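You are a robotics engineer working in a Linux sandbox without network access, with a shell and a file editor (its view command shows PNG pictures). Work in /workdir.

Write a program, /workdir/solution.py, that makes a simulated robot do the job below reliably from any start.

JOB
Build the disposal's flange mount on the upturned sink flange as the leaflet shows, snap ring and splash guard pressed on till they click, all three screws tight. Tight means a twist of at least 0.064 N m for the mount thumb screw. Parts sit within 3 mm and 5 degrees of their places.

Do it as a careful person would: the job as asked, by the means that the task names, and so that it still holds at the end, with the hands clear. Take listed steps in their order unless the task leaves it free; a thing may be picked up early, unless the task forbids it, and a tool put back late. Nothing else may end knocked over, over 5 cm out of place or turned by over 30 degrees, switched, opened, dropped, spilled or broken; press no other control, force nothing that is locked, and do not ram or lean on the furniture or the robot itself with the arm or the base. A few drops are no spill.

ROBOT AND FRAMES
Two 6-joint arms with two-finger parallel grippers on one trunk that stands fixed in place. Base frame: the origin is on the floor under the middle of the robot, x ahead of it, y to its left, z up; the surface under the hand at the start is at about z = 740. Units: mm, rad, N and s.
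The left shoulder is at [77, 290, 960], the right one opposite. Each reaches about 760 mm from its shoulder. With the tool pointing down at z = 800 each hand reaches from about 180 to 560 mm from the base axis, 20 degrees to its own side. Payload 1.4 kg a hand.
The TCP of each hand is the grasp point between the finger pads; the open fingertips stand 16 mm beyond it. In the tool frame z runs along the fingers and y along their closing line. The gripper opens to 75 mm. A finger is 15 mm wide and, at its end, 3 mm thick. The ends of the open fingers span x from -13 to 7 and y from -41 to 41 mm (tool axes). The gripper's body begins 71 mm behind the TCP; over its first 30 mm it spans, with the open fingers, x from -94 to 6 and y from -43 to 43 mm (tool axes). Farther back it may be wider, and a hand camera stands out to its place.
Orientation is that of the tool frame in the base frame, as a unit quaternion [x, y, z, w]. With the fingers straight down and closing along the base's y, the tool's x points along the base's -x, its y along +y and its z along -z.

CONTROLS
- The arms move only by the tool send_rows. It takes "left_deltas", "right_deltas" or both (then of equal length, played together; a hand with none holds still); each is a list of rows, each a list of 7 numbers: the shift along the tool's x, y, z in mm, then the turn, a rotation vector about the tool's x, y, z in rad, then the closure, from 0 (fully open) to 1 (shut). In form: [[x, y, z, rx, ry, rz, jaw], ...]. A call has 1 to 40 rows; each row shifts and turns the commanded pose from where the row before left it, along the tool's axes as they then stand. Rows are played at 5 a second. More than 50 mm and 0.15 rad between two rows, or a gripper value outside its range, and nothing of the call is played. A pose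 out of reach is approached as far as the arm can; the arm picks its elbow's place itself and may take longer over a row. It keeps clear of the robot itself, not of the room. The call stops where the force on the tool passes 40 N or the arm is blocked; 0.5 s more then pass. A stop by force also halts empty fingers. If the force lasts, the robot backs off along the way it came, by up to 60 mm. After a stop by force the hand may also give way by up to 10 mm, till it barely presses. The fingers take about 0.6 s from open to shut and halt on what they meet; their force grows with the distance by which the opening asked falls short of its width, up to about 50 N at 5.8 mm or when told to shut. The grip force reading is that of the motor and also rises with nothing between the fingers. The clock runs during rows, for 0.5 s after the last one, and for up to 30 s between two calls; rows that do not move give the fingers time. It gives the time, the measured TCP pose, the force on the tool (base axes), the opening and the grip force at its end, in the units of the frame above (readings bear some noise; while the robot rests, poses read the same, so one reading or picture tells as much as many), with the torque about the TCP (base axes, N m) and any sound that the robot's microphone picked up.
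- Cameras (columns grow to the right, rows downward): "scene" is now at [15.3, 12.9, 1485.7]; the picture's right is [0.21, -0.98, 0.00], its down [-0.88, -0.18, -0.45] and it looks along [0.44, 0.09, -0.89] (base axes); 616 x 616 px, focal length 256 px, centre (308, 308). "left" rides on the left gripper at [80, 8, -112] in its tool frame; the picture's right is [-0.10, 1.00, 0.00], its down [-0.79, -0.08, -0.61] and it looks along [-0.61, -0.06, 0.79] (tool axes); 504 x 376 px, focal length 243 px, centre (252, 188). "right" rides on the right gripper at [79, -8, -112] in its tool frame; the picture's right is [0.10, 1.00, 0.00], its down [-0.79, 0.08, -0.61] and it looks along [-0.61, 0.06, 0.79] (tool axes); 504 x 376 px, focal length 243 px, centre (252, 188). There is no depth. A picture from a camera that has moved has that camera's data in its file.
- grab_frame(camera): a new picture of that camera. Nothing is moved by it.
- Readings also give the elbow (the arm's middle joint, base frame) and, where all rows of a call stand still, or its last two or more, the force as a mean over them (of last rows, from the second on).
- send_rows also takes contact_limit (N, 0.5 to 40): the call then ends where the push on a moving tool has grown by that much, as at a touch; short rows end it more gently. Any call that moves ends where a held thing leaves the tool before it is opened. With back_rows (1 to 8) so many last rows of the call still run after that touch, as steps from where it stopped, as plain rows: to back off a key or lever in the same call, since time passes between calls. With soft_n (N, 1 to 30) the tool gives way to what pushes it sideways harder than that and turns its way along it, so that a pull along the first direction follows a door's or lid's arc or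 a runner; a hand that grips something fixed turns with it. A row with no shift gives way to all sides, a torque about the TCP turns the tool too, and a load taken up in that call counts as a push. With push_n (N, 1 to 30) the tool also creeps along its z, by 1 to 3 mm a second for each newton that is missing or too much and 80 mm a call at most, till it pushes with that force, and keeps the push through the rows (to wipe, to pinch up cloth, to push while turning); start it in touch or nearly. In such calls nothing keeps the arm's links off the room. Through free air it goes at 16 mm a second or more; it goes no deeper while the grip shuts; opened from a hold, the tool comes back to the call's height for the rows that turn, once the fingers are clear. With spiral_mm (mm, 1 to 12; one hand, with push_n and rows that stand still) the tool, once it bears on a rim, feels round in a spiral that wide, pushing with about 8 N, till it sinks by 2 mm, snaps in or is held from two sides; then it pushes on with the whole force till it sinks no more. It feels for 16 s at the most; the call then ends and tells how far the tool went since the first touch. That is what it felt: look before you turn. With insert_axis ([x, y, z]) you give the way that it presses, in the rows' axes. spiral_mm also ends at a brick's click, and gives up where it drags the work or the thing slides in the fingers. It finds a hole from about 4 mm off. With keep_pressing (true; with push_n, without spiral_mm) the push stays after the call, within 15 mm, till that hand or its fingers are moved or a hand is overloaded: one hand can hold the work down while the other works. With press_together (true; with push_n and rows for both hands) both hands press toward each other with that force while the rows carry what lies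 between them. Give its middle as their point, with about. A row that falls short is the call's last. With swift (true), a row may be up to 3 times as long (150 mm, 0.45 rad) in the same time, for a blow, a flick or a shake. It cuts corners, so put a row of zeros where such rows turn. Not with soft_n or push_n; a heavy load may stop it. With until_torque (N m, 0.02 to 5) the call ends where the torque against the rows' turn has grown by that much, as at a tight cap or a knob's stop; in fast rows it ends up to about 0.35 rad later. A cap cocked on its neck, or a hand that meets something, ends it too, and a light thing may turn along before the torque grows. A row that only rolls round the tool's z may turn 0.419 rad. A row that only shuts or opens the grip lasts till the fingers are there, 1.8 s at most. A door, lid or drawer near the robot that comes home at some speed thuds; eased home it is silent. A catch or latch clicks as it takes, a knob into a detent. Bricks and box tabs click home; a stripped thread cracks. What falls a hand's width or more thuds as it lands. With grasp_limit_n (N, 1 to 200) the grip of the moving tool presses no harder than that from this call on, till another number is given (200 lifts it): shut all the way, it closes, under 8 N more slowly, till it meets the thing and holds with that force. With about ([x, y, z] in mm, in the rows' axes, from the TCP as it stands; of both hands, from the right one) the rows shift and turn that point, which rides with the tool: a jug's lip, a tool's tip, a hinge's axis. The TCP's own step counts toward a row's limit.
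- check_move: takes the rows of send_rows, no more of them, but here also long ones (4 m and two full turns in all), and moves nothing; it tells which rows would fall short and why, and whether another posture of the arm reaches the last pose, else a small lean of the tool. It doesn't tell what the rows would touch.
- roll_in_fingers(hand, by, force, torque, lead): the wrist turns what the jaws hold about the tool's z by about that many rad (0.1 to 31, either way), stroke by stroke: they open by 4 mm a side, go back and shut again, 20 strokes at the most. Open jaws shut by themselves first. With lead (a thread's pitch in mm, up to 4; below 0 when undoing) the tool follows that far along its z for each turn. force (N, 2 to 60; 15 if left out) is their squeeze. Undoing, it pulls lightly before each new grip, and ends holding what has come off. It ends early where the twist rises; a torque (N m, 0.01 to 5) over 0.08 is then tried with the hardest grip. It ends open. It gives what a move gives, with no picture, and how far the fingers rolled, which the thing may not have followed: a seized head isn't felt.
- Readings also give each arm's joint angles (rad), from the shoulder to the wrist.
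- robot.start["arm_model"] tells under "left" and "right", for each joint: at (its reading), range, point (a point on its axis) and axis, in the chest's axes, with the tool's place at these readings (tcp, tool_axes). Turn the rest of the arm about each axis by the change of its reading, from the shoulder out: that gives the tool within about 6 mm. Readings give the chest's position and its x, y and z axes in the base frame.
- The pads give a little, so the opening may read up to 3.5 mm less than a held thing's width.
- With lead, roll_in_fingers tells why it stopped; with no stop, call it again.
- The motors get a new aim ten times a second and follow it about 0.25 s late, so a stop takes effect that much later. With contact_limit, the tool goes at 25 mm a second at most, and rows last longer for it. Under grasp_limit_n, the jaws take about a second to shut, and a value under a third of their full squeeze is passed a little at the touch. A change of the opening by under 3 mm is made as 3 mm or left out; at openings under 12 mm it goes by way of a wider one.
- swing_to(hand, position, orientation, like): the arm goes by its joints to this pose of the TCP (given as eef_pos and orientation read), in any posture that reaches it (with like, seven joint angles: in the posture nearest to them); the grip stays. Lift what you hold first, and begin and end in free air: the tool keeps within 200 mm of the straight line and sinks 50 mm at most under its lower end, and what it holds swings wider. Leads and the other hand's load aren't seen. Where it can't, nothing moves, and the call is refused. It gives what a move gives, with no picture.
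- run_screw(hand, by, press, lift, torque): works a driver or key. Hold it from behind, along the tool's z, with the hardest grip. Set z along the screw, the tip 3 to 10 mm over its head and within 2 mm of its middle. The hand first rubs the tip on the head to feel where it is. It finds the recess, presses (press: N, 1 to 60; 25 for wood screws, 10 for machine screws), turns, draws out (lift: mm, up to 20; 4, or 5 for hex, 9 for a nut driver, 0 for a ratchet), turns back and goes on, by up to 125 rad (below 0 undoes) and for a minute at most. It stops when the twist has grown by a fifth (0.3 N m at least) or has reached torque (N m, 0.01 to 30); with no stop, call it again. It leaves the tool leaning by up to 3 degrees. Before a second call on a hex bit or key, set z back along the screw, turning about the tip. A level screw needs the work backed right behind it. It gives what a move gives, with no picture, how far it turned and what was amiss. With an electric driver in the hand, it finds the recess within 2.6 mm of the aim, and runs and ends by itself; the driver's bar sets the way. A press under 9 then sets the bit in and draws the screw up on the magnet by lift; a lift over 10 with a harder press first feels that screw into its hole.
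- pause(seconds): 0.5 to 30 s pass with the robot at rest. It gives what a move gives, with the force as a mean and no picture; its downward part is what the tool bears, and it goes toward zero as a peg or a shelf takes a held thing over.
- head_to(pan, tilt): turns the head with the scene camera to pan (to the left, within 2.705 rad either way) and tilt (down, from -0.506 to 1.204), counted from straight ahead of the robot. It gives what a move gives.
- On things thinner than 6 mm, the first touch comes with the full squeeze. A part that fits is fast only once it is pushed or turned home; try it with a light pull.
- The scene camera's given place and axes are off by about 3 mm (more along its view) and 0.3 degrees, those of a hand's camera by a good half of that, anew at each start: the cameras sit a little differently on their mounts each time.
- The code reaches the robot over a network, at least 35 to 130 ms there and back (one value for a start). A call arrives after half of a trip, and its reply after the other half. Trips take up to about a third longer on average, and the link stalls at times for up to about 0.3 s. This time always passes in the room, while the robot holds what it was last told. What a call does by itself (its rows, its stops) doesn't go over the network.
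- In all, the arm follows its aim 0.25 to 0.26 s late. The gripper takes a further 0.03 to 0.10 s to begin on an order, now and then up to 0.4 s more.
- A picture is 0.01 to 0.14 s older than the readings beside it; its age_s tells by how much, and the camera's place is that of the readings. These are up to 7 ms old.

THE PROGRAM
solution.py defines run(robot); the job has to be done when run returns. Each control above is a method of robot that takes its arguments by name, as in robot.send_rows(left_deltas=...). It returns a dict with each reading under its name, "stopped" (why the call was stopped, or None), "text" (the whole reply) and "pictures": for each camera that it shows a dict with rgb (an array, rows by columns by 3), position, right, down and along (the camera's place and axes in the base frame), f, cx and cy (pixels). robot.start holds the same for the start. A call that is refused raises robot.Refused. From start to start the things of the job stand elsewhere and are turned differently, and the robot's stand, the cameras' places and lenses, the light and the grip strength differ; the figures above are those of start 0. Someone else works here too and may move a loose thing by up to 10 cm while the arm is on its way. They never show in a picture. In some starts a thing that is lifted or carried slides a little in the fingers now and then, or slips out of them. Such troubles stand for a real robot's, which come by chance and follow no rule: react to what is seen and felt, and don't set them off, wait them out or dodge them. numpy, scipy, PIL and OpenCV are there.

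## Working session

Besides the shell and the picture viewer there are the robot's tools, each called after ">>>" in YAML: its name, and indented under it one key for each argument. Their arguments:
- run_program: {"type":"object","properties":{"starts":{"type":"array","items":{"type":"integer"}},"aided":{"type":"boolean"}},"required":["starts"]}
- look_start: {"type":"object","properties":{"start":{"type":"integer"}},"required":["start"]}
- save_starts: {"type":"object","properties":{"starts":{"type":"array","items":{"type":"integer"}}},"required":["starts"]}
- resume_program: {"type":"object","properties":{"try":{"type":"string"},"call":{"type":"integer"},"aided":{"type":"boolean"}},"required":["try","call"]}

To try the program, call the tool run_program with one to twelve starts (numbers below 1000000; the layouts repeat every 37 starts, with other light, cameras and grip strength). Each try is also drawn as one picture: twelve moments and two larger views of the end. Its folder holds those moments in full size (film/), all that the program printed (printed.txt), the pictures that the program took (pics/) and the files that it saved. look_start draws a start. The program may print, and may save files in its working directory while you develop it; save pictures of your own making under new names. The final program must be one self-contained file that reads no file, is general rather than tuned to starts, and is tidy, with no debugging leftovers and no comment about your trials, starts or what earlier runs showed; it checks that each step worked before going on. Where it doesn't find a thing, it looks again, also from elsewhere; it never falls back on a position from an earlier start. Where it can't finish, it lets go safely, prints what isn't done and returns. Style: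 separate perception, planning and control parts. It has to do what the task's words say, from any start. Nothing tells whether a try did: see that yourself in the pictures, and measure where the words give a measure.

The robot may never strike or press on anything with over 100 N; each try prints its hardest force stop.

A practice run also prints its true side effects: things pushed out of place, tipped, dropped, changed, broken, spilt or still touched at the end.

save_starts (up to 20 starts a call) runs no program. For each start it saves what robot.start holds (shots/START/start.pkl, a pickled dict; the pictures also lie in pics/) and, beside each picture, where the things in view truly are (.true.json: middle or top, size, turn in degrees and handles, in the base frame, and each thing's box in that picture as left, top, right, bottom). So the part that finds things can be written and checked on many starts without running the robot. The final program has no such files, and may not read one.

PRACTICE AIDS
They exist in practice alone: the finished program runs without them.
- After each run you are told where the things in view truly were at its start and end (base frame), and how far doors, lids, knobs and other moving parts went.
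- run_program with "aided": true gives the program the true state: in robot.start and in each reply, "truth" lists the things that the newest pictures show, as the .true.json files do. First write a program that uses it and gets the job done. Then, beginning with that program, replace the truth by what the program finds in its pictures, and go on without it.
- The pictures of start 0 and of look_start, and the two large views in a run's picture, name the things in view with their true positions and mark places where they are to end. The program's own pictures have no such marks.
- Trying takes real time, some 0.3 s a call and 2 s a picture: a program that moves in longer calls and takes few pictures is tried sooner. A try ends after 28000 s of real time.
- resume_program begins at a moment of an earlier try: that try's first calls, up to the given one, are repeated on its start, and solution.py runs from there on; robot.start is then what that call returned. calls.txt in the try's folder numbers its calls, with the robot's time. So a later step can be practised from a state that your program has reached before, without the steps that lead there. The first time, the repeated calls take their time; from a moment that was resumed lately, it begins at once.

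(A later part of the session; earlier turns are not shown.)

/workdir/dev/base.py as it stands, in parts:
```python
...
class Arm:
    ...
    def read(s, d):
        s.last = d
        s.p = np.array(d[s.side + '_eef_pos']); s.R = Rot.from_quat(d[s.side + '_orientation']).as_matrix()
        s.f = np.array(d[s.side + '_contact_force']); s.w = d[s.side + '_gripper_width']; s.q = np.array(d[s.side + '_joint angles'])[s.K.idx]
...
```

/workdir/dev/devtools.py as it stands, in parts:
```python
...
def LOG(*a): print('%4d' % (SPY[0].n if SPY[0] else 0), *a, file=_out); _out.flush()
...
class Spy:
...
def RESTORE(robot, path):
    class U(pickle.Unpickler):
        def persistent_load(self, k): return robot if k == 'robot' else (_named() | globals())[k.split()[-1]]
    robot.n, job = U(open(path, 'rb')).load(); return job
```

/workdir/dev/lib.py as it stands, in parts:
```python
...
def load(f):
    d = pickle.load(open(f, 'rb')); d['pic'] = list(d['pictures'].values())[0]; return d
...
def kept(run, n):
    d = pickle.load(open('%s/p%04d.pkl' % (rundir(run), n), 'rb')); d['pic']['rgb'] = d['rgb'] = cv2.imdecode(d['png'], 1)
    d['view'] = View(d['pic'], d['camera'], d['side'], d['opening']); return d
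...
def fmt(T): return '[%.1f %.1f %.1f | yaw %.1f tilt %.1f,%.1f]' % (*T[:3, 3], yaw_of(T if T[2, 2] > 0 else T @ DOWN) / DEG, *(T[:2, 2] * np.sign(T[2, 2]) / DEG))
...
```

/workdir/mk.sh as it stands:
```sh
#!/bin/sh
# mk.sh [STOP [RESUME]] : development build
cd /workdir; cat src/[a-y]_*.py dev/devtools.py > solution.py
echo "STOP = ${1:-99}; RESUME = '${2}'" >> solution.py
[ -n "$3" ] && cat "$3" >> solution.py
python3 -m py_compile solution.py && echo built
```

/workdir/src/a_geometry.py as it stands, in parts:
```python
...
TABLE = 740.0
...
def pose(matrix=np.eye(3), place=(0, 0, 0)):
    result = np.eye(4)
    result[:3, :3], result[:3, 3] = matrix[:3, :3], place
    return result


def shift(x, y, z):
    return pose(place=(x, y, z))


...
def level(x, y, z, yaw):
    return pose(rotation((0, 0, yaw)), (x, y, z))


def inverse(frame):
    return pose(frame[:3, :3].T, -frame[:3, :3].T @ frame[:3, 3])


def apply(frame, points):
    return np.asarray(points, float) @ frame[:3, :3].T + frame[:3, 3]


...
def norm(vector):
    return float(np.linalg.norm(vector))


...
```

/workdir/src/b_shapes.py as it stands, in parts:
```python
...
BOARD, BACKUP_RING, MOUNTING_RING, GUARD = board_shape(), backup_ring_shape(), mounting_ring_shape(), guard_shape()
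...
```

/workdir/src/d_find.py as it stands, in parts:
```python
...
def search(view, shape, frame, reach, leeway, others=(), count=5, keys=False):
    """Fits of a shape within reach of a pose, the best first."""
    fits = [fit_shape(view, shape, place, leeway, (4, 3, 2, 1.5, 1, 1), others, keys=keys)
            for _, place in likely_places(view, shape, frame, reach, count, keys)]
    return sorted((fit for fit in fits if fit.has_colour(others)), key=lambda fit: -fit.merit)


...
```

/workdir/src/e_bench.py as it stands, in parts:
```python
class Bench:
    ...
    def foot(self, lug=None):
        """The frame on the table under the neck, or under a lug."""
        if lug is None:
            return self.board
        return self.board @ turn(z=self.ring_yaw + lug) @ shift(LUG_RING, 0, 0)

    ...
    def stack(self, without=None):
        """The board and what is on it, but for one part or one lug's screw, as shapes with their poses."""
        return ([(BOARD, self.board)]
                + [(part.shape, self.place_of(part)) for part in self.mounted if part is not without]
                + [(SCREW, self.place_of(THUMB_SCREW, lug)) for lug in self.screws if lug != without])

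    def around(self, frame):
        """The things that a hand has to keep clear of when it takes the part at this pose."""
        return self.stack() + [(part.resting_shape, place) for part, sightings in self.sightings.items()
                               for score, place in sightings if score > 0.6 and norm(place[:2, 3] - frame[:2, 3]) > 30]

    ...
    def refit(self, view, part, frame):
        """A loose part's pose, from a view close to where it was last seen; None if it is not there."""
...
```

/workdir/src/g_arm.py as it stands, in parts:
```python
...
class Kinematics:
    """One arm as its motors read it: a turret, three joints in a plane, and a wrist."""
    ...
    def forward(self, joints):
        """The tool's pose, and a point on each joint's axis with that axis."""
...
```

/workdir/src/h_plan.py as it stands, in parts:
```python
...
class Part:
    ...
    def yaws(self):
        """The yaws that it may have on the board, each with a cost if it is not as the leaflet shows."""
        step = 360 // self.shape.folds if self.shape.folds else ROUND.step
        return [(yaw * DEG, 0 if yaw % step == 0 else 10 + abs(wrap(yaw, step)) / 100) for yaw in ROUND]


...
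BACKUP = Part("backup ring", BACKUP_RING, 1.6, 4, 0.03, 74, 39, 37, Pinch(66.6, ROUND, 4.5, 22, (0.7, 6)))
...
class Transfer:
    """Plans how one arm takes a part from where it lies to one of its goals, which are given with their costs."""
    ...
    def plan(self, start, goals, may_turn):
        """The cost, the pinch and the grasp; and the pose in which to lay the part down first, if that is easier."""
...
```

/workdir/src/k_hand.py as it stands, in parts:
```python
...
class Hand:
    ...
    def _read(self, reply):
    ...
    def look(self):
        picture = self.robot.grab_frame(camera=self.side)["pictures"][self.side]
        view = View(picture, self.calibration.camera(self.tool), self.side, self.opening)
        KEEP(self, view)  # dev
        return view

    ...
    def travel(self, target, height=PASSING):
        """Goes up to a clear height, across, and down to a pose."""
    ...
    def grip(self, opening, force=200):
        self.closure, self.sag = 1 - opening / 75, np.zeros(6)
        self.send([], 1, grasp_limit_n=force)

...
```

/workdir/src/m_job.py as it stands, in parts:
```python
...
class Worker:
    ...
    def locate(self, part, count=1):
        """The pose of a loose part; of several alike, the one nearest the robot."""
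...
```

View /workdir/m.png

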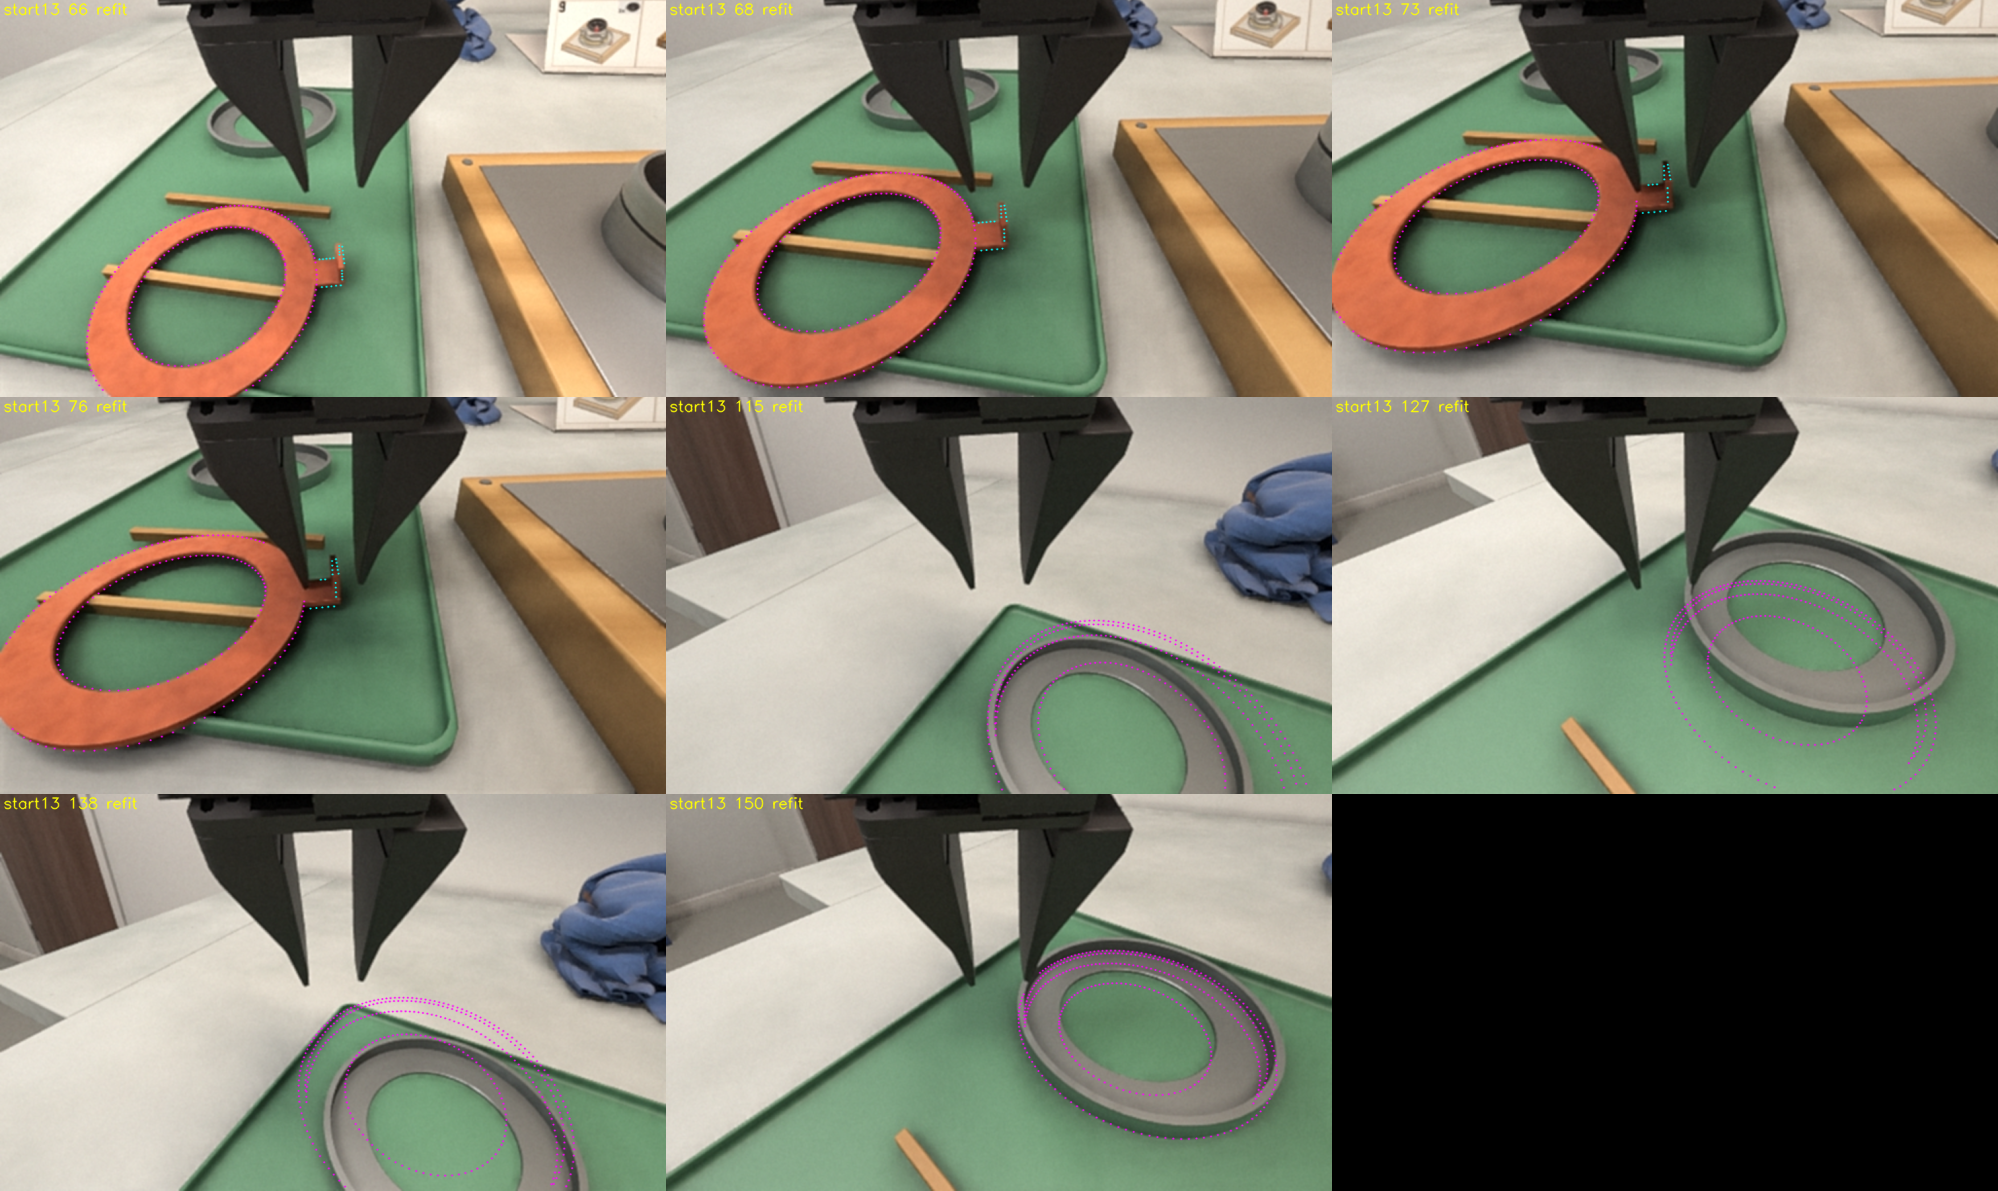

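```bash
cd /workdir; awk '/CHECKPOINT put on the fiber/{exit} {print}' runs/044_start13/out.txt | grep -v found | cut -c1-200;  awk '/CHECKPOINT put on the fiber/{exit} {print}' runs/040_start13/out.txt | grep -v found | cut -c1-200 | head -20; grep -h "cal " runs/044*/out.txt | awk '{print $6}' | tr '\n' ' '
```

```text
   0 CHECKPOINT look round with the left hand t=0
   1    fingers 0.91 [-1.82  0.24 -1.42  0.   -0.   -0.  ]
   6       board sup 0.87 merit 0.87 [529.2 76.7 731.9 | yaw 4.9 tilt 1.7,-6.1] TRUE (526 33 740 y-86 t0)
   8       board sup 0.91 merit 0.91 [527.0 60.4 723.2 | yaw 5.5 tilt 2.7,-5.2] TRUE (526 33 740 y-86 t0)
   8    cal 0 30 misfit 3.4 [545.8 26.5 740.0 | yaw 4.7 tilt 0.0,0.0] [0.  0.  0.  0.1]
  10       board sup 0.91 merit 0.91 [545.3 32.0 740.1 | yaw 4.5 tilt 0.2,-1.2] TRUE (526 33 740 y-86 t0)
  10    cal 55 0 misfit 6.8 [544.5 21.5 740.0 | yaw 2.7 tilt 0.0,0.0] [0.   0.   0.   0.03]
  12       board sup 0.86 merit 0.78 [545.4 20.5 740.4 | yaw 2.7 tilt -0.2,0.1] TRUE (526 33 740 y-86 t0)
  12    cal -45 5 misfit 7.6 [544.6 21.0 740.0 | yaw 2.8 tilt 0.0,0.0] [0. 0. 0. 0.]
  14       board sup 0.89 merit 0.89 [545.2 19.5 741.4 | yaw 2.6 tilt -0.1,-0.3] TRUE (526 33 740 y-86 t0)
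  14    cal -90 30 misfit 10.3 [545.9 19.7 740.0 | yaw 2.6 tilt 0.0,0.0] [ 0.    0.   -0.05  0.  ]
  16       board sup 0.90 merit 0.90 [457.9 42.9 742.4 | yaw 4.3 tilt -1.0,0.1] TRUE (434 54 740 y-84 t0)
  16    cal -115 5 misfit 10493.4 [545.4 20.8 740.0 | yaw 2.9 tilt 0.0,0.0] [0. 0. 0. 0.]
  16 TROUBLE the sink flange did not keep still learn_arm
  18       board sup 0.91 merit 0.91 [453.3 45.4 739.8 | yaw 4.7 tilt 0.3,-0.1] TRUE (434 54 740 y-84 t0)
  20       board sup 0.89 merit 0.89 [429.4 93.5 732.3 | yaw 6.5 tilt 3.1,-5.9] TRUE (434 54 740 y-84 t0)
  22       board sup 0.90 merit 0.90 [441.1 86.9 726.3 | yaw 7.1 tilt 1.9,-5.5] TRUE (434 54 740 y-84 t0)
  22    cal 0 30 misfit 3.3 [455.0 50.5 740.0 | yaw 6.4 tilt 0.0,0.0] [0.  0.  0.  0.1]
  24       board sup 0.89 merit 0.89 [451.4 52.2 741.8 | yaw 6.2 tilt 0.4,-0.9] TRUE (434 54 740 y-84 t0)
  24    cal 55 0 misfit 5.9 [454.8 45.5 740.0 | yaw 5.2 tilt 0.0,0.0] [0. 0. 0. 0.]
  26       board sup 0.93 merit 0.93 [454.5 44.8 740.4 | yaw 5.2 tilt -0.1,-0.3] TRUE (434 54 740 y-84 t0)
  26    cal -45 5 misfit 7.0 [454.8 44.1 740.0 | yaw 4.9 tilt 0.0,0.0] [0. 0. 0. 0.]
  28       board sup 0.83 merit 0.83 [452.9 44.6 738.4 | yaw 4.7 tilt 0.2,-0.4] TRUE (434 54 740 y-84 t0)
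  28    cal -90 30 misfit 9.9 [454.4 42.3 740.0 | yaw 4.6 tilt 0.0,0.0] [ 0.    0.   -0.04  0.  ]
  30       board sup 0.85 merit 0.85 [454.9 43.3 739.7 | yaw 4.8 tilt -0.6,-0.2] TRUE (434 54 740 y-84 t0)
  30    cal -115 5 misfit 13.5 [454.0 42.4 740.0 | yaw 4.4 tilt 0.0,0.0] [0. 0. 0. 0.]
  36    span 445.4474679053185
  36 CHECKPOINT look round with the right hand t=70
  37    fingers 0.97 [-1.18  3.2  -1.11  0.    0.    0.  ]
  42       board sup 0.85 merit 0.85 [434.4 52.1 739.0 | yaw 5.0 tilt 1.4,-0.1] TRUE (434 54 740 y-84 t0)
  44       board sup 0.90 merit 0.90 [436.5 53.2 738.4 | yaw 5.2 tilt 0.9,-0.3] TRUE (434 54 740 y-84 t0)
  44    cal 0 30 misfit 0.1 [441.5 51.4 740.0 | yaw 4.9 tilt 0.0,0.0] [0.  0.  0.  0.1]
  46       board sup 0.94 merit 0.94 [440.0 49.9 738.9 | yaw 4.9 tilt 0.4,0.1] TRUE (434 54 740 y-84 t0)
  46    cal 55 0 misfit 1.3 [440.8 51.7 740.0 | yaw 5.2 tilt 0.0,0.0] [0. 0. 0. 0.]
  48       board sup 0.86 merit 0.86 [439.7 51.7 740.1 | yaw 5.1 tilt 0.3,0.3] TRUE (434 54 740 y-84 t0)
  48    cal -45 5 misfit 2.6 [441.2 52.9 740.0 | yaw 5.4 tilt 0.0,0.0] [0. 0. 0. 0.]
  50       board sup 0.87 merit 0.87 [440.5 51.7 738.5 | yaw 5.2 tilt -0.1,0.9] TRUE (434 54 740 y-84 t0)
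  50    cal -90 30 misfit 8.5 [440.9 54.7 740.0 | yaw 5.4 tilt 0.0,0.0] [-0.06  0.    0.    0.  ]
  52       board sup 0.75 merit 0.75 [441.2 55.0 740.6 | yaw 5.2 tilt -0.6,-0.2] TRUE (434 54 740 y-84 t0)
  52    cal -115 5 misfit 11.5 [440.5 54.6 740.0 | yaw 5.4 tilt 0.0,0.0] [0. 0. 0. 0.]
  58    span 417.2957654727072
  58 CHECKPOINT find the front of the board t=112
  58 label [-0.06  0.   -0.04  0.2 ]
  58 board [454.0 42.4 740.0 | yaw -84.6 tilt 0.0,0.0]
   0 CHECKPOINT look round with the left hand t=0
   1    fingers 0.91 [-1.83  0.24 -1.42  0.   -0.   -0.  ]
   5       board sup 0.83 merit 0.83 [530.6 77.5 729.7 | yaw 4.9 tilt 1.7,-6.0] TRUE (526 33 740 y-86 t0)
   7       board sup 0.82 merit 0.82 [526.5 59.8 722.6 | yaw 5.2 tilt 2.9,-5.0] TRUE (526 33 740 y-86 t0)
   7    cal 0 30 misfit 3.2 [546.2 27.4 740.0 | yaw 4.6 tilt 0.0,0.0] [0.  0.  0.  0.1]
   9       board sup 0.84 merit 0.84 [546.8 33.5 739.7 | yaw 4.6 tilt -0.1,-1.3] TRUE (526 33 740 y-86 t0)
   9    cal 55 0 misfit 7.1 [544.2 22.7 740.0 | yaw 2.5 tilt 0.0,0.0] [0.   0.   0.   0.03]
  11       board sup 0.84 merit 0.76 [546.4 21.1 739.6 | yaw 2.6 tilt -0.5,0.2] TRUE (526 33 740 y-86 t0)
  11    cal -45 5 misfit 9.7 [544.0 22.3 740.0 | yaw 2.6 tilt 0.0,0.0] [0. 0. 0. 0.]
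  13       board sup 0.80 merit 0.80 [544.6 20.6 740.8 | yaw 2.6 tilt -0.0,-0.6] TRUE (526 33 740 y-86 t0)
  13    cal -90 30 misfit 13.8 [545.3 20.2 740.0 | yaw 2.3 tilt 0.0,0.0] [ 0.    0.   -0.05  0.  ]
  15       board sup 0.86 merit 0.86 [550.8 18.1 747.3 | yaw 2.4 tilt -1.1,0.5] TRUE (526 33 740 y-86 t0)
  15    cal -115 5 misfit 69.0 [543.8 19.4 740.0 | yaw 2.0 tilt 0.0,0.0] [ 0.    0.   -0.04  0.  ]
  21    span 444.50746240926225
  21 CHECKPOINT look round with the right hand t=43
  22    fingers 0.97 [-1.18  3.2  -1.1   0.   -0.    0.  ]
  26       board sup 0.86 merit 0.86 [527.6 31.8 736.6 | yaw 3.2 tilt 1.2,-0.4] TRUE (526 33 740 y-86 t0)
  28       board sup 0.83 merit 0.83 [527.7 32.3 737.9 | yaw 3.2 tilt 0.9,-0.3] TRUE (526 33 740 y-86 t0)
  28    cal 0 30 misfit 0.1 [532.7 30.6 740.0 | yaw 3.0 tilt 0.0,0.0] [0.  0.  0.  0.1]
  30       board sup 0.85 merit 0.85 [533.1 28.8 738.1 | yaw 3.1 tilt 0.2,0.3] TRUE (526 33 740 y-86 t0)
0.9 1.6 2.6 4.0 4.4 0.5 2.4 3.0 5.8 6.1 3.4 6.8 7.6 10.3 10493.4 3.3 5.9 7.0 9.9 13.5 0.1 1.3 2.6 8.5 11.5 1.6 2.9 4.0 6.2 9.0 3.1 8.6 13.7 26.3 30.4 0.7 2.0 3.5 5.6 9.9 0.1 2.1 4.2 10.5 12.5 0.2 1.1 1.9 4.1 9.3 1.3 6.8 8.0 11.3 12.6 0.8 2.1 2.3 4.1 4.5 1.3 3.3 3.6 6.3 8.7 2.2 17.2 17.8 26.9 28.7 1.8 4.1 7.0 10.3 16.0 0.3 1.4 2.5 3.3 5.6 0.2 4.1 5.9 9.1 15.9 0.7 3.2 4.1 5.8 6.7 0.8 2.7 4.4 6.6 7.7 1.5 2.6 3.1 4.0 4.7 0.9 3.9 4.8 8.8 10.6 
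```

```bash
cd /workdir; cat > dev/t11.py <<'EOF'
exec(open('/workdir/dev/lib.py').read())
np.set_printoptions(precision=3, suppress=True, linewidth=170)
for n in (110,115,123,127,138,150):
    p=kept('044_start13',n); print(n,p['joints'],p['way'],fmt(p['tool']), 'cam',p['camera'][:3,3], 'raw', p['pic']['position'], p['pic'].get('age_s'))
    v=p['view']; best=None
    for z in (-30,-15,0,15):
        f=search(v,BACKUP_RING,shift(642,313,748+z),90,[10,10,20,.1,.1,.001])
        if f and (best is None or f[0].merit>best.merit): best=f[0]
    print('    ',best.support,fmt(best.frame))
EOF
python3 dev/t11.py; sed -n 108,128p runs/044_start13/calls.txt | cut -c1-200; grep -n "backup" runs/040_start13/out.txt | head -12 | cut -c1-200
```

```text
110 [-0.024  0.984  0.824  1.086  1.642  0.026] [-1.  1. -1. -1. -1. -1.] [592.3 311.0 869.4 | yaw 1.5 tilt -19.4,-0.6] cam [479.261 315.584 947.962] raw [464.8 317.9 953.8] 0.046
     0.9196941493480651 [641.8 312.9 748.5 | yaw -0.0 tilt -0.6,-0.0]
115 [-0.12   1.079  0.752  1.029  1.774  0.404] [-1. -1.  1. -1. -1.  1.] [611.8 370.8 843.4 | yaw 30.1 tilt -19.9,-10.1] cam [505.659 320.763 915.537] raw [492.4 322.4 917.4] 0.038
     0.926352092452807 [631.0 313.4 725.9 | yaw -0.0 tilt 3.8,0.5]
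123 [-0.024  0.996  0.769  1.132  1.636  0.017] [-1.  1. -1. -1. -1. -1.] [593.1 310.4 877.7 | yaw 1.0 tilt -19.3,-0.3] cam [480.317 316.299 956.43 ] raw [465.9 318.8 962. ] 0.029
     0.9131320071006066 [642.5 313.2 748.5 | yaw -0.0 tilt -0.5,-0.0]
127 [-0.098  1.044  0.852  1.038  1.861  0.682] [-1.  1.  1. -1.  1.  1.] [596.9 360.5 833.9 | yaw 45.2 tilt -15.7,-14.0] cam [508.767 285.845 908.844] raw [493.6 289.2 900.9] 0.036
     0.5184613754528596 [688.5 324.1 771.9 | yaw 0.0 tilt -1.3,2.1]
138 [-0.117  1.09   0.74   1.043  1.78   0.41 ] [ 1. -1.  1. -1.  1.  1.] [610.2 372.7 840.8 | yaw 30.6 tilt -19.2,-10.3] cam [505.357 321.555 914.046] raw [492.8 320.9 917.9] 0.026
     0.928039046832454 [628.6 314.3 721.1 | yaw -0.0 tilt 4.7,0.6]
150 [-0.093  1.048  0.856  1.054  1.866  0.681] [ 1.  1.  1. -1.  1.  1.] [591.2 361.7 829.5 | yaw 45.1 tilt -14.3,-14.2] cam [505.117 286.625 906.484] raw [490.3 287.3 904.9] 0.024
     0.937259198311742 [660.8 318.2 764.1 | yaw -0.0 tilt -3.2,-0.4]
108 175.3 s send_rows
109 179.1 s send_rows
110 179.2 s grab_frame
111 180.6 s send_rows
112 181.6 s send_rows
113 183.2 s send_rows
114 184.4 s send_rows
115 184.5 s grab_frame
116 186.6 s send_rows
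117 187.6 s send_rows
118 188.6 s send_rows
119 189.8 s send_rows
120 193.8 s send_rows
121 193.9 s grab_frame
122 197.8 s send_rows
123 197.9 s grab_frame
124 199.2 s send_rows
125 201.5 s send_rows
126 202.7 s send_rows
127 202.8 s grab_frame
128 204.7 s send_rows
16:  19       found backup ring sup 0.86 merit 0.65 [636.3 311.7 742.7 | yaw 0.0 tilt -0.5,-0.0] TRUE (613 328 744 y-134 t0)
18:  21       found backup ring sup 0.88 merit 0.88 [635.7 312.5 744.3 | yaw -0.0 tilt -0.2,-0.4] TRUE (613 328 744 y-134 t0)
100: 132 CHECKPOINT put on the backup ring t=202
102: 137       found backup ring sup 0.89 merit 0.89 [638.2 312.6 745.1 | yaw 0.0 tilt -0.2,0.0] TRUE (613 328 744 y-134 t0)
104: 141       refit backup ring sup 0.88 first 0.88 share 0.91 [638.2 315.0 744.4 | yaw 0.0 tilt 0.1,0.1] TRUE (613 328 744 y-134 t0)
105: 143       refit backup ring sup 0.86 first 0.86 share 0.87 [638.2 313.8 744.5 | yaw 0.0 tilt 0.1,0.0] TRUE (613 328 744 y-134 t0)
108: 148       refit backup ring sup 0.82 first 0.82 share 0.70 [638.1 314.9 744.6 | yaw 0.0 tilt 0.2,-0.0] TRUE (613 328 744 y-134 t0)
111: 152       held backup ring open 1.2 sup 0.76 slid [-3.7  -2.58  3.02  1.28 -0.59  0.61] 
113: 156       held backup ring open 1.2 sup 0.79 slid [-3.56 -2.89  2.64  1.35 -0.5   0.56] TRUE (1 0 104 y-108 t1)
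119: 165       held backup ring open 1.2 sup 0.80 slid [-3.59 -2.58  2.98  1.34 -0.55  0.57] TRUE (0 0 79 y-107 t1)
122: 167       held backup ring open 1.2 sup 0.76 slid [-3.96 -2.4   1.36 -0.03 -0.45  0.74] TRUE (1 2 76 y-107 t2)
128: 175       held backup ring open 1.2 sup 0.79 slid [-3.6  -2.68  2.93  1.35 -0.45  0.57] TRUE (0 0 76 y-108 t1)
```

```bash
cd /workdir; cat > dev/x_osc.py <<'EOF'
def run(robot):
    robot = Spy(robot); job = RESTORE(robot, RESUME); hand = job.hands[0]; part = BACKUP; bench = job.bench
    np.set_printoptions(precision=3)
    frame = job.locate(part)
    goals = [(bench.foot() @ level(0, 0, part.lowest, yaw), cost) for yaw, cost in part.yaws()]
    cost, pinch, grasp, turned = Transfer(hand.arm, part, bench.around(frame), bench.stack()).plan(frame, goals, True)
    hand.grip(pinch.opening)
    target = shift(0, 0, 60) @ frame @ grasp
    hand.travel(target, TABLE + 135)
    LOG('target', fmt(target), 'aim', fmt(hand.aim))
    for k in range(6):
        LOG(k, robot.clock, fmt(hand.tool), fmt(hand.reading), hand.force, np.array(hand.posture), robot.last['left_elbow'])
        v = hand.look(); bench.refit(v, part, frame)
        hand._read(robot.pause(seconds=0.5))
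    r = robot.grab_frame(camera='scene')
EOF
./mk.sh 99 /workdir/runs/044_start13/ck0105.pkl dev/x_osc.py
```

```text
built
```

>>> resume_program:
  try: "044_start13"
  call: 105
  aided: true

```text
start 13: the program ran to its end; ended at 193 s after 22 calls; force stops 0; side effects: none; picture: runs/045_start13/film.png
truly, at the start (base frame, mm): upturned sink flange middle [526.0, 33.0, 777.0], turned -86.0 degrees; fiber gasket middle [413.0, 302.0, 760.0], turned -79.0 degrees; backup ring middle [613.0, 328.0, 750.0], turned -134.0 degrees; mounting ring middle [629.0, -228.0, 752.0], turned -93.0 degrees; snap ring middle [497.0, -171.0, 759.0], turned 153.0 degrees; mount thumb screw middle [411.0, -333.0, 773.0], turned -93.0 degrees; mount thumb screw middle [461.0, -336.0, 773.0], turned -93.0 degrees; mount thumb screw middle [511.0, -338.0, 773.0], turned -93.0 degrees; splash guard middle [576.0, -339.0, 754.0], turned -93.0 degrees; mounting ring tray middle [539.0, -264.0, 751.0], turned -93.0 degrees
truly, at the end (base frame, mm): upturned sink flange middle [434.0, 54.0, 777.0], turned -84.0 degrees; fiber gasket middle [434.0, 46.0, 782.0], turned -85.0 degrees; backup ring middle [613.0, 328.0, 750.0], turned -134.0 degrees; mounting ring middle [629.0, -228.0, 752.0], turned -93.0 degrees; snap ring middle [497.0, -171.0, 759.0], turned 153.0 degrees; mount thumb screw middle [411.0, -333.0, 773.0], turned -93.0 degrees; splash guard middle [576.0, -339.0, 754.0], turned -93.0 degrees; backup ring tray middle [530.0, 312.0, 746.0], turned -93.0 degrees; mounting ring tray middle [539.0, -264.0, 751.0], turned -93.0 degrees; blue work t-shirt middle [927.0, 148.0, 780.0], its own corners (two of the hem, then the upper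 outer ends) [[810.0, 158.0, 742.0], [938.0, 167.0, 742.0], [826.0, 44.0, 742.0], [854.0, 219.0, 741.0]], the middle of its top edge [1061.0, 124.0, 745.0], 13% lying open
```

```bash
cd /workdir; cut -c1-260 runs/045_start13/out.txt; ls runs/045_start13/pics runs/045_start13/film
```

```text
 110       found backup ring sup 0.92 merit 0.92 [641.7 313.1 748.2 | yaw -0.0 tilt -0.5,-0.0] TRUE (613 328 744 y-134 t0)
 114 target [606.6 369.8 828.7 | yaw 30.0 tilt -17.5,-9.8] aim [581.8 380.5 826.1 | yaw 32.2 tilt -11.9,-12.8]
 114 0 185.2 [612.1 370.2 843.2 | yaw 30.2 tilt -19.8,-10.0] [587.2 379.9 836.9 | yaw 31.8 tilt -14.0,-13.2] [-5.7 -0.5 -0.6] [-0.12   1.082  0.     0.749  1.031  1.772  0.407] [310.9, 329.9, 1084.0]
 115       refit backup ring sup 0.21 first 0.09 share 0.87 [625.8 327.3 749.2 | yaw -0.0 tilt -0.1,-0.9] TRUE (613 328 744 y-134 t0)
 116 1 186.4 [609.4 370.1 838.8 | yaw 30.2 tilt -19.1,-9.9] [584.3 379.8 832.8 | yaw 31.8 tilt -13.2,-13.1] [-6.1 -0.4 -0.1] [-0.12   1.093  0.     0.742  1.044  1.772  0.407] [312.9, 330.1, 1082.0]
 117       refit backup ring sup 0.93 first 0.93 share 0.96 [644.7 315.5 747.9 | yaw 0.0 tilt -0.5,0.0] TRUE (613 328 744 y-134 t0)
 118 2 187.6 [609.5 370.1 838.9 | yaw 30.2 tilt -19.1,-9.9] [584.4 379.8 832.9 | yaw 31.8 tilt -13.2,-13.1] [-5.8  0.4 -0.9] [-0.12   1.093  0.     0.742  1.044  1.772  0.407] [313.1, 331.0, 1080.9]
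 119       refit backup ring sup 0.93 first 0.93 share 0.95 [644.7 315.4 748.0 | yaw 0.0 tilt -0.5,-0.0] TRUE (613 328 744 y-134 t0)
 120 3 188.9 [609.6 370.2 838.9 | yaw 30.2 tilt -19.1,-9.9] [584.5 379.9 832.9 | yaw 31.8 tilt -13.2,-13.1] [-5.2 -0.6 -0.7] [-0.12   1.093  0.     0.742  1.044  1.772  0.407] [313.1, 331.0, 1080.9]
 121       refit backup ring sup 0.93 first 0.93 share 0.95 [644.6 315.4 747.9 | yaw 0.0 tilt -0.5,0.0] TRUE (613 328 744 y-134 t0)
 122 4 190.1 [609.6 370.3 838.9 | yaw 30.2 tilt -19.1,-9.9] [584.5 380.0 832.9 | yaw 31.8 tilt -13.2,-13.1] [-5.5  0.2  0. ] [-0.12   1.093  0.     0.74   1.044  1.772  0.407] [313.1, 331.0, 1080.9]
 123       refit backup ring sup 0.93 first 0.93 share 0.95 [644.5 315.4 747.9 | yaw 0.0 tilt -0.5,0.0] TRUE (613 328 744 y-134 t0)
 124 5 191.3 [609.7 370.3 839.0 | yaw 30.2 tilt -19.1,-9.9] [584.6 380.0 833.0 | yaw 31.8 tilt -13.2,-13.1] [-5.1 -1.5  0.3] [-0.12   1.093  0.     0.74   1.044  1.772  0.407] [313.1, 331.0, 1080.9]
 125       refit backup ring sup 0.93 first 0.93 share 0.95 [644.5 315.4 748.0 | yaw 0.0 tilt -0.5,0.0] TRUE (613 328 744 y-134 t0)
runs/045_start13/film:
00_0s.png
01_19s.png
02_30s.png
03_50s.png
04_64s.png
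05_82s.png
06_95s.png
07_118s.png
08_131s.png
09_156s.png
10_176s.png
11_193s.png

runs/045_start13/pics:
130_left.json
130_left.png
136_left.json
136_left.png
142_left.json
142_left.png
144_left.json
144_left.png
146_left.json
146_left.png
148_left.json
148_left.png
150_left.json
150_left.png
152_left.json
152_left.png
154_scene.json
154_scene.png
```

```bash
cd /workdir; python3 -c "
from PIL import Image
a=Image.open('runs/045_start13/film/11_193s.png'); b=Image.open('runs/045_start13/pics/154_scene.png'); print(a.size,b.size)
a=a.resize((1000,1000*a.size[1]//a.size[0]),Image.LANCZOS); b=b.resize((1000,1000),Image.LANCZOS)
o=Image.new('RGB',(2000,1000)); o.paste(a,(0,0)); o.paste(b,(1000,0)); o.save('m.png')"
```

```text
(640, 400) (616, 616)
```

View /workdir/m.png

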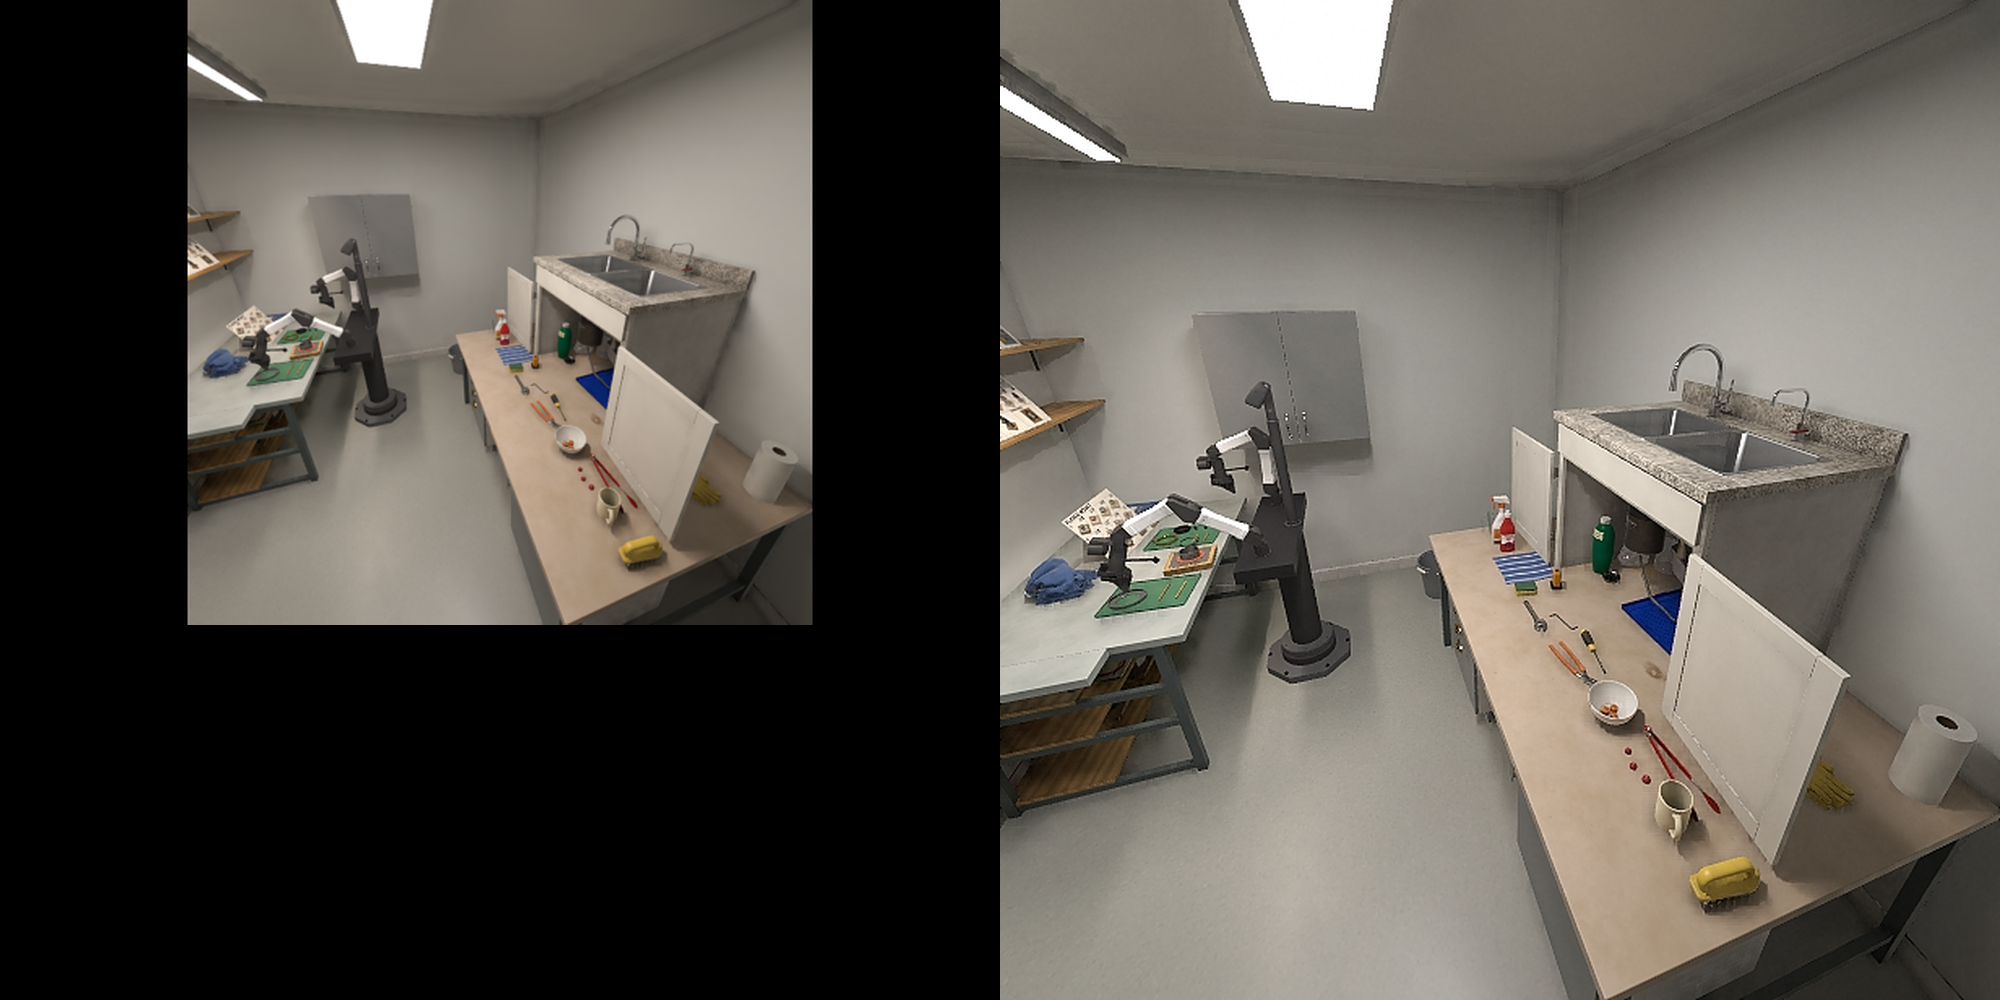

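```bash
cd /workdir; cat > dev/t13.py <<'EOF'
exec(open('/workdir/dev/lib.py').read())
for run in sorted(glob.glob('runs/%s_start*'%sys.argv[1])):
    s=int(run.split('start')[1]); d=pickle.load(open(f'shots/{s}/start.pkl','rb')); K={};M={}
    for side in('left','right'):
        K[side]=Kinematics(d['arm_model'][side],np.array(d['chest position'])); p=d['pictures'][side]
        M[side]=apply(inverse(pose(Rotation.from_quat(d[side+'_orientation']).as_matrix(),d[side+'_eef_pos'])),p['position'])
    E=[];N=[]
    for f in sorted(glob.glob(run+'/p0*.pkl')+glob.glob(run+'/p1*.pkl')):
        p=pickle.load(open(f,'rb')); E.append(norm(apply(K[p['side']].forward(p['joints'])[0],M[p['side']])-p['pic']['position'])); N.append(f[-8:-4]+p['side'][0])
    E=np.array(E); print(run,len(E),np.percentile(E,[50,75,90,97]),[(n,round(float(e),1)) for n,e in zip(N,E) if e>.7][:14])
EOF
python3 dev/t13.py 044; python3 dev/t13.py 040
```

```text
runs/044_start1 183 [1.1  1.41 1.63 1.85] [('0008l', 0.7), ('0010l', 0.9), ('0012l', 0.8), ('0014l', 1.4), ('0016l', 1.7), ('0023r', 0.9), ('0032r', 0.8), ('0034r', 1.1), ('0036r', 1.6), ('0038r', 1.6), ('0050l', 1.6), ('0067l', 1.1), ('0084l', 0.7), ('0104l', 0.8)]
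runs/044_start13 49 [0.75 1.16 1.8  2.45] [('0010l', 0.8), ('0012l', 0.8), ('0014l', 1.3), ('0016l', 2.2), ('0020l', 1.0), ('0022l', 1.0), ('0026l', 1.2), ('0028l', 1.4), ('0030l', 2.4), ('0034l', 0.7), ('0036l', 0.8), ('0037r', 1.8), ('0046r', 1.5), ('0048r', 0.8)]
runs/044_start2 188 [1.19 1.53 1.87 2.05] [('0010l', 1.2), ('0014l', 1.4), ('0016l', 1.6), ('0023r', 1.4), ('0032r', 0.9), ('0034r', 1.1), ('0036r', 1.3), ('0038r', 1.7), ('0073l', 0.9), ('0077l', 0.9), ('0129l', 1.3), ('0131l', 1.9), ('0134l', 1.3), ('0138l', 1.5)]
runs/044_start3 176 [1.13 1.33 1.51 1.7 ] [('0010l', 1.1), ('0014l', 1.1), ('0016l', 1.2), ('0022l', 0.9), ('0023r', 1.2), ('0032r', 0.9), ('0034r', 0.8), ('0036r', 1.0), ('0038r', 1.2), ('0048l', 1.0), ('0081l', 0.7), ('0085l', 1.5), ('0087l', 1.4), ('0092l', 1.8)]
runs/044_start31 195 [1.44 1.77 1.97 2.15] [('0008l', 0.7), ('0010l', 1.4), ('0012l', 1.0), ('0014l', 1.9), ('0016l', 2.1), ('0023r', 0.8), ('0032r', 1.6), ('0036r', 1.2), ('0038r', 1.7), ('0050l', 1.1), ('0072l', 1.5), ('0076l', 0.9), ('0080l', 1.4), ('0082l', 1.8)]
runs/044_start4 167 [0.96 1.36 1.87 2.19] [('0010l', 1.2), ('0012l', 1.1), ('0014l', 2.1), ('0016l', 2.2), ('0023r', 1.1), ('0032r', 1.4), ('0036r', 1.4), ('0038r', 1.9), ('0042r', 0.8), ('0061l', 0.8), ('0065l', 1.0), ('0093l', 0.9), ('0095l', 0.9), ('0102l', 1.1)]
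runs/044_start6 187 [1.03 1.4  1.72 1.95] [('0006l', 0.8), ('0008l', 0.8), ('0010l', 1.0), ('0014l', 1.1), ('0016l', 2.1), ('0018l', 0.8), ('0022l', 0.9), ('0023r', 1.2), ('0032r', 0.9), ('0034r', 0.8), ('0036r', 1.6), ('0038r', 1.5), ('0050l', 1.4), ('0071l', 1.3)]
runs/044_start7 185 [1.55 2.29 2.63 2.84] [('0010l', 1.1), ('0012l', 1.0), ('0014l', 2.0), ('0016l', 2.2), ('0023r', 1.7), ('0028r', 1.2), ('0030r', 0.8), ('0032r', 1.1), ('0034r', 1.3), ('0036r', 1.9), ('0038r', 2.0), ('0044r', 0.7), ('0067l', 1.4), ('0083l', 2.1)]
runs/044_start8 182 [1.5  1.72 1.96 2.19] [('0010l', 1.5), ('0014l', 1.6), ('0016l', 2.1), ('0023r', 1.4), ('0028r', 0.8), ('0030r', 0.9), ('0032r', 1.2), ('0034r', 1.4), ('0036r', 1.9), ('0038r', 2.2), ('0050l', 1.1), ('0080l', 1.1), ('0088l', 2.0), ('0090l', 1.9)]
runs/044_start9 180 [1.04 1.37 1.52 1.72] [('0010l', 0.9), ('0014l', 1.3), ('0016l', 1.6), ('0023r', 1.5), ('0030r', 1.0), ('0032r', 1.3), ('0036r', 1.5), ('0038r', 1.6), ('0044r', 0.9), ('0052l', 1.7), ('0054l', 1.6), ('0061l', 1.3), ('0065l', 1.1), ('0069l', 1.6)]
runs/040_start0 175 [0.7  0.91 1.14 1.5 ] [('0009l', 0.7), ('0011l', 0.9), ('0013l', 1.4), ('0015l', 1.4), ('0030r', 0.8), ('0032r', 0.7), ('0034r', 1.0), ('0036r', 1.2), ('0049l', 1.2), ('0051l', 0.9), ('0056l', 0.8), ('0060l', 1.0), ('0089l', 1.2), ('0091l', 1.2)]
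runs/040_start1 166 [1.04 1.37 1.65 1.84] [('0007l', 0.8), ('0009l', 0.8), ('0011l', 0.9), ('0013l', 1.2), ('0015l', 1.5), ('0022r', 1.1), ('0026r', 0.8), ('0028r', 0.8), ('0030r', 1.1), ('0032r', 1.0), ('0034r', 2.0), ('0036r', 1.9), ('0047l', 1.2), ('0063l', 1.1)]
runs/040_start13 153 [1.17 1.43 1.87 2.1 ] [('0007l', 0.9), ('0009l', 0.8), ('0011l', 0.8), ('0013l', 1.8), ('0015l', 2.2), ('0021l', 0.7), ('0022r', 2.1), ('0030r', 1.3), ('0032r', 1.1), ('0034r', 1.5), ('0036r', 1.9), ('0040r', 0.8), ('0047l', 2.3), ('0074l', 1.4)]
runs/040_start18 207 [0.62 0.94 1.19 1.61] [('0013l', 0.9), ('0015l', 0.9), ('0022r', 1.2), ('0026r', 0.7), ('0032r', 0.9), ('0034r', 1.0), ('0036r', 1.8), ('0047l', 1.3), ('0068l', 1.2), ('0153l', 0.9), ('0164l', 0.8), ('0199r', 0.8), ('0203r', 1.6), ('0205r', 1.6)]
runs/040_start24 178 [1.26 1.68 1.9  2.1 ] [('0009l', 1.1), ('0011l', 1.1), ('0013l', 1.8), ('0015l', 2.1), ('0022r', 1.5), ('0030r', 1.1), ('0032r', 1.0), ('0034r', 2.0), ('0036r', 2.1), ('0049l', 1.2), ('0051l', 1.0), ('0058l', 0.8), ('0062l', 1.3), ('0066l', 0.8)]
runs/040_start31 177 [0.99 1.56 1.76 1.98] [('0007l', 0.8), ('0009l', 1.4), ('0011l', 0.9), ('0013l', 2.0), ('0015l', 2.1), ('0019l', 0.7), ('0022r', 1.0), ('0026r', 0.7), ('0030r', 1.1), ('0034r', 1.3), ('0036r', 1.9), ('0047l', 1.0), ('0069l', 1.1), ('0073l', 1.0)]
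runs/040_start5 176 [0.97 1.3  1.56 1.82] [('0005l', 0.9), ('0007l', 1.0), ('0009l', 0.9), ('0011l', 1.0), ('0013l', 1.6), ('0015l', 1.8), ('0021l', 0.7), ('0022r', 1.2), ('0034r', 1.1), ('0036r', 1.7), ('0046r', 1.3), ('0075r', 1.0), ('0083l', 0.7), ('0092l', 0.7)]
runs/040_start7 114 [1.29 2.08 2.56 2.81] [('0009l', 0.9), ('0011l', 0.9), ('0013l', 1.7), ('0015l', 1.9), ('0022r', 2.0), ('0030r', 1.1), ('0032r', 1.2), ('0034r', 2.2), ('0036r', 2.4), ('0066l', 1.3), ('0084l', 2.5), ('0086l', 1.8), ('0091l', 2.0), ('0095l', 1.7)]
```

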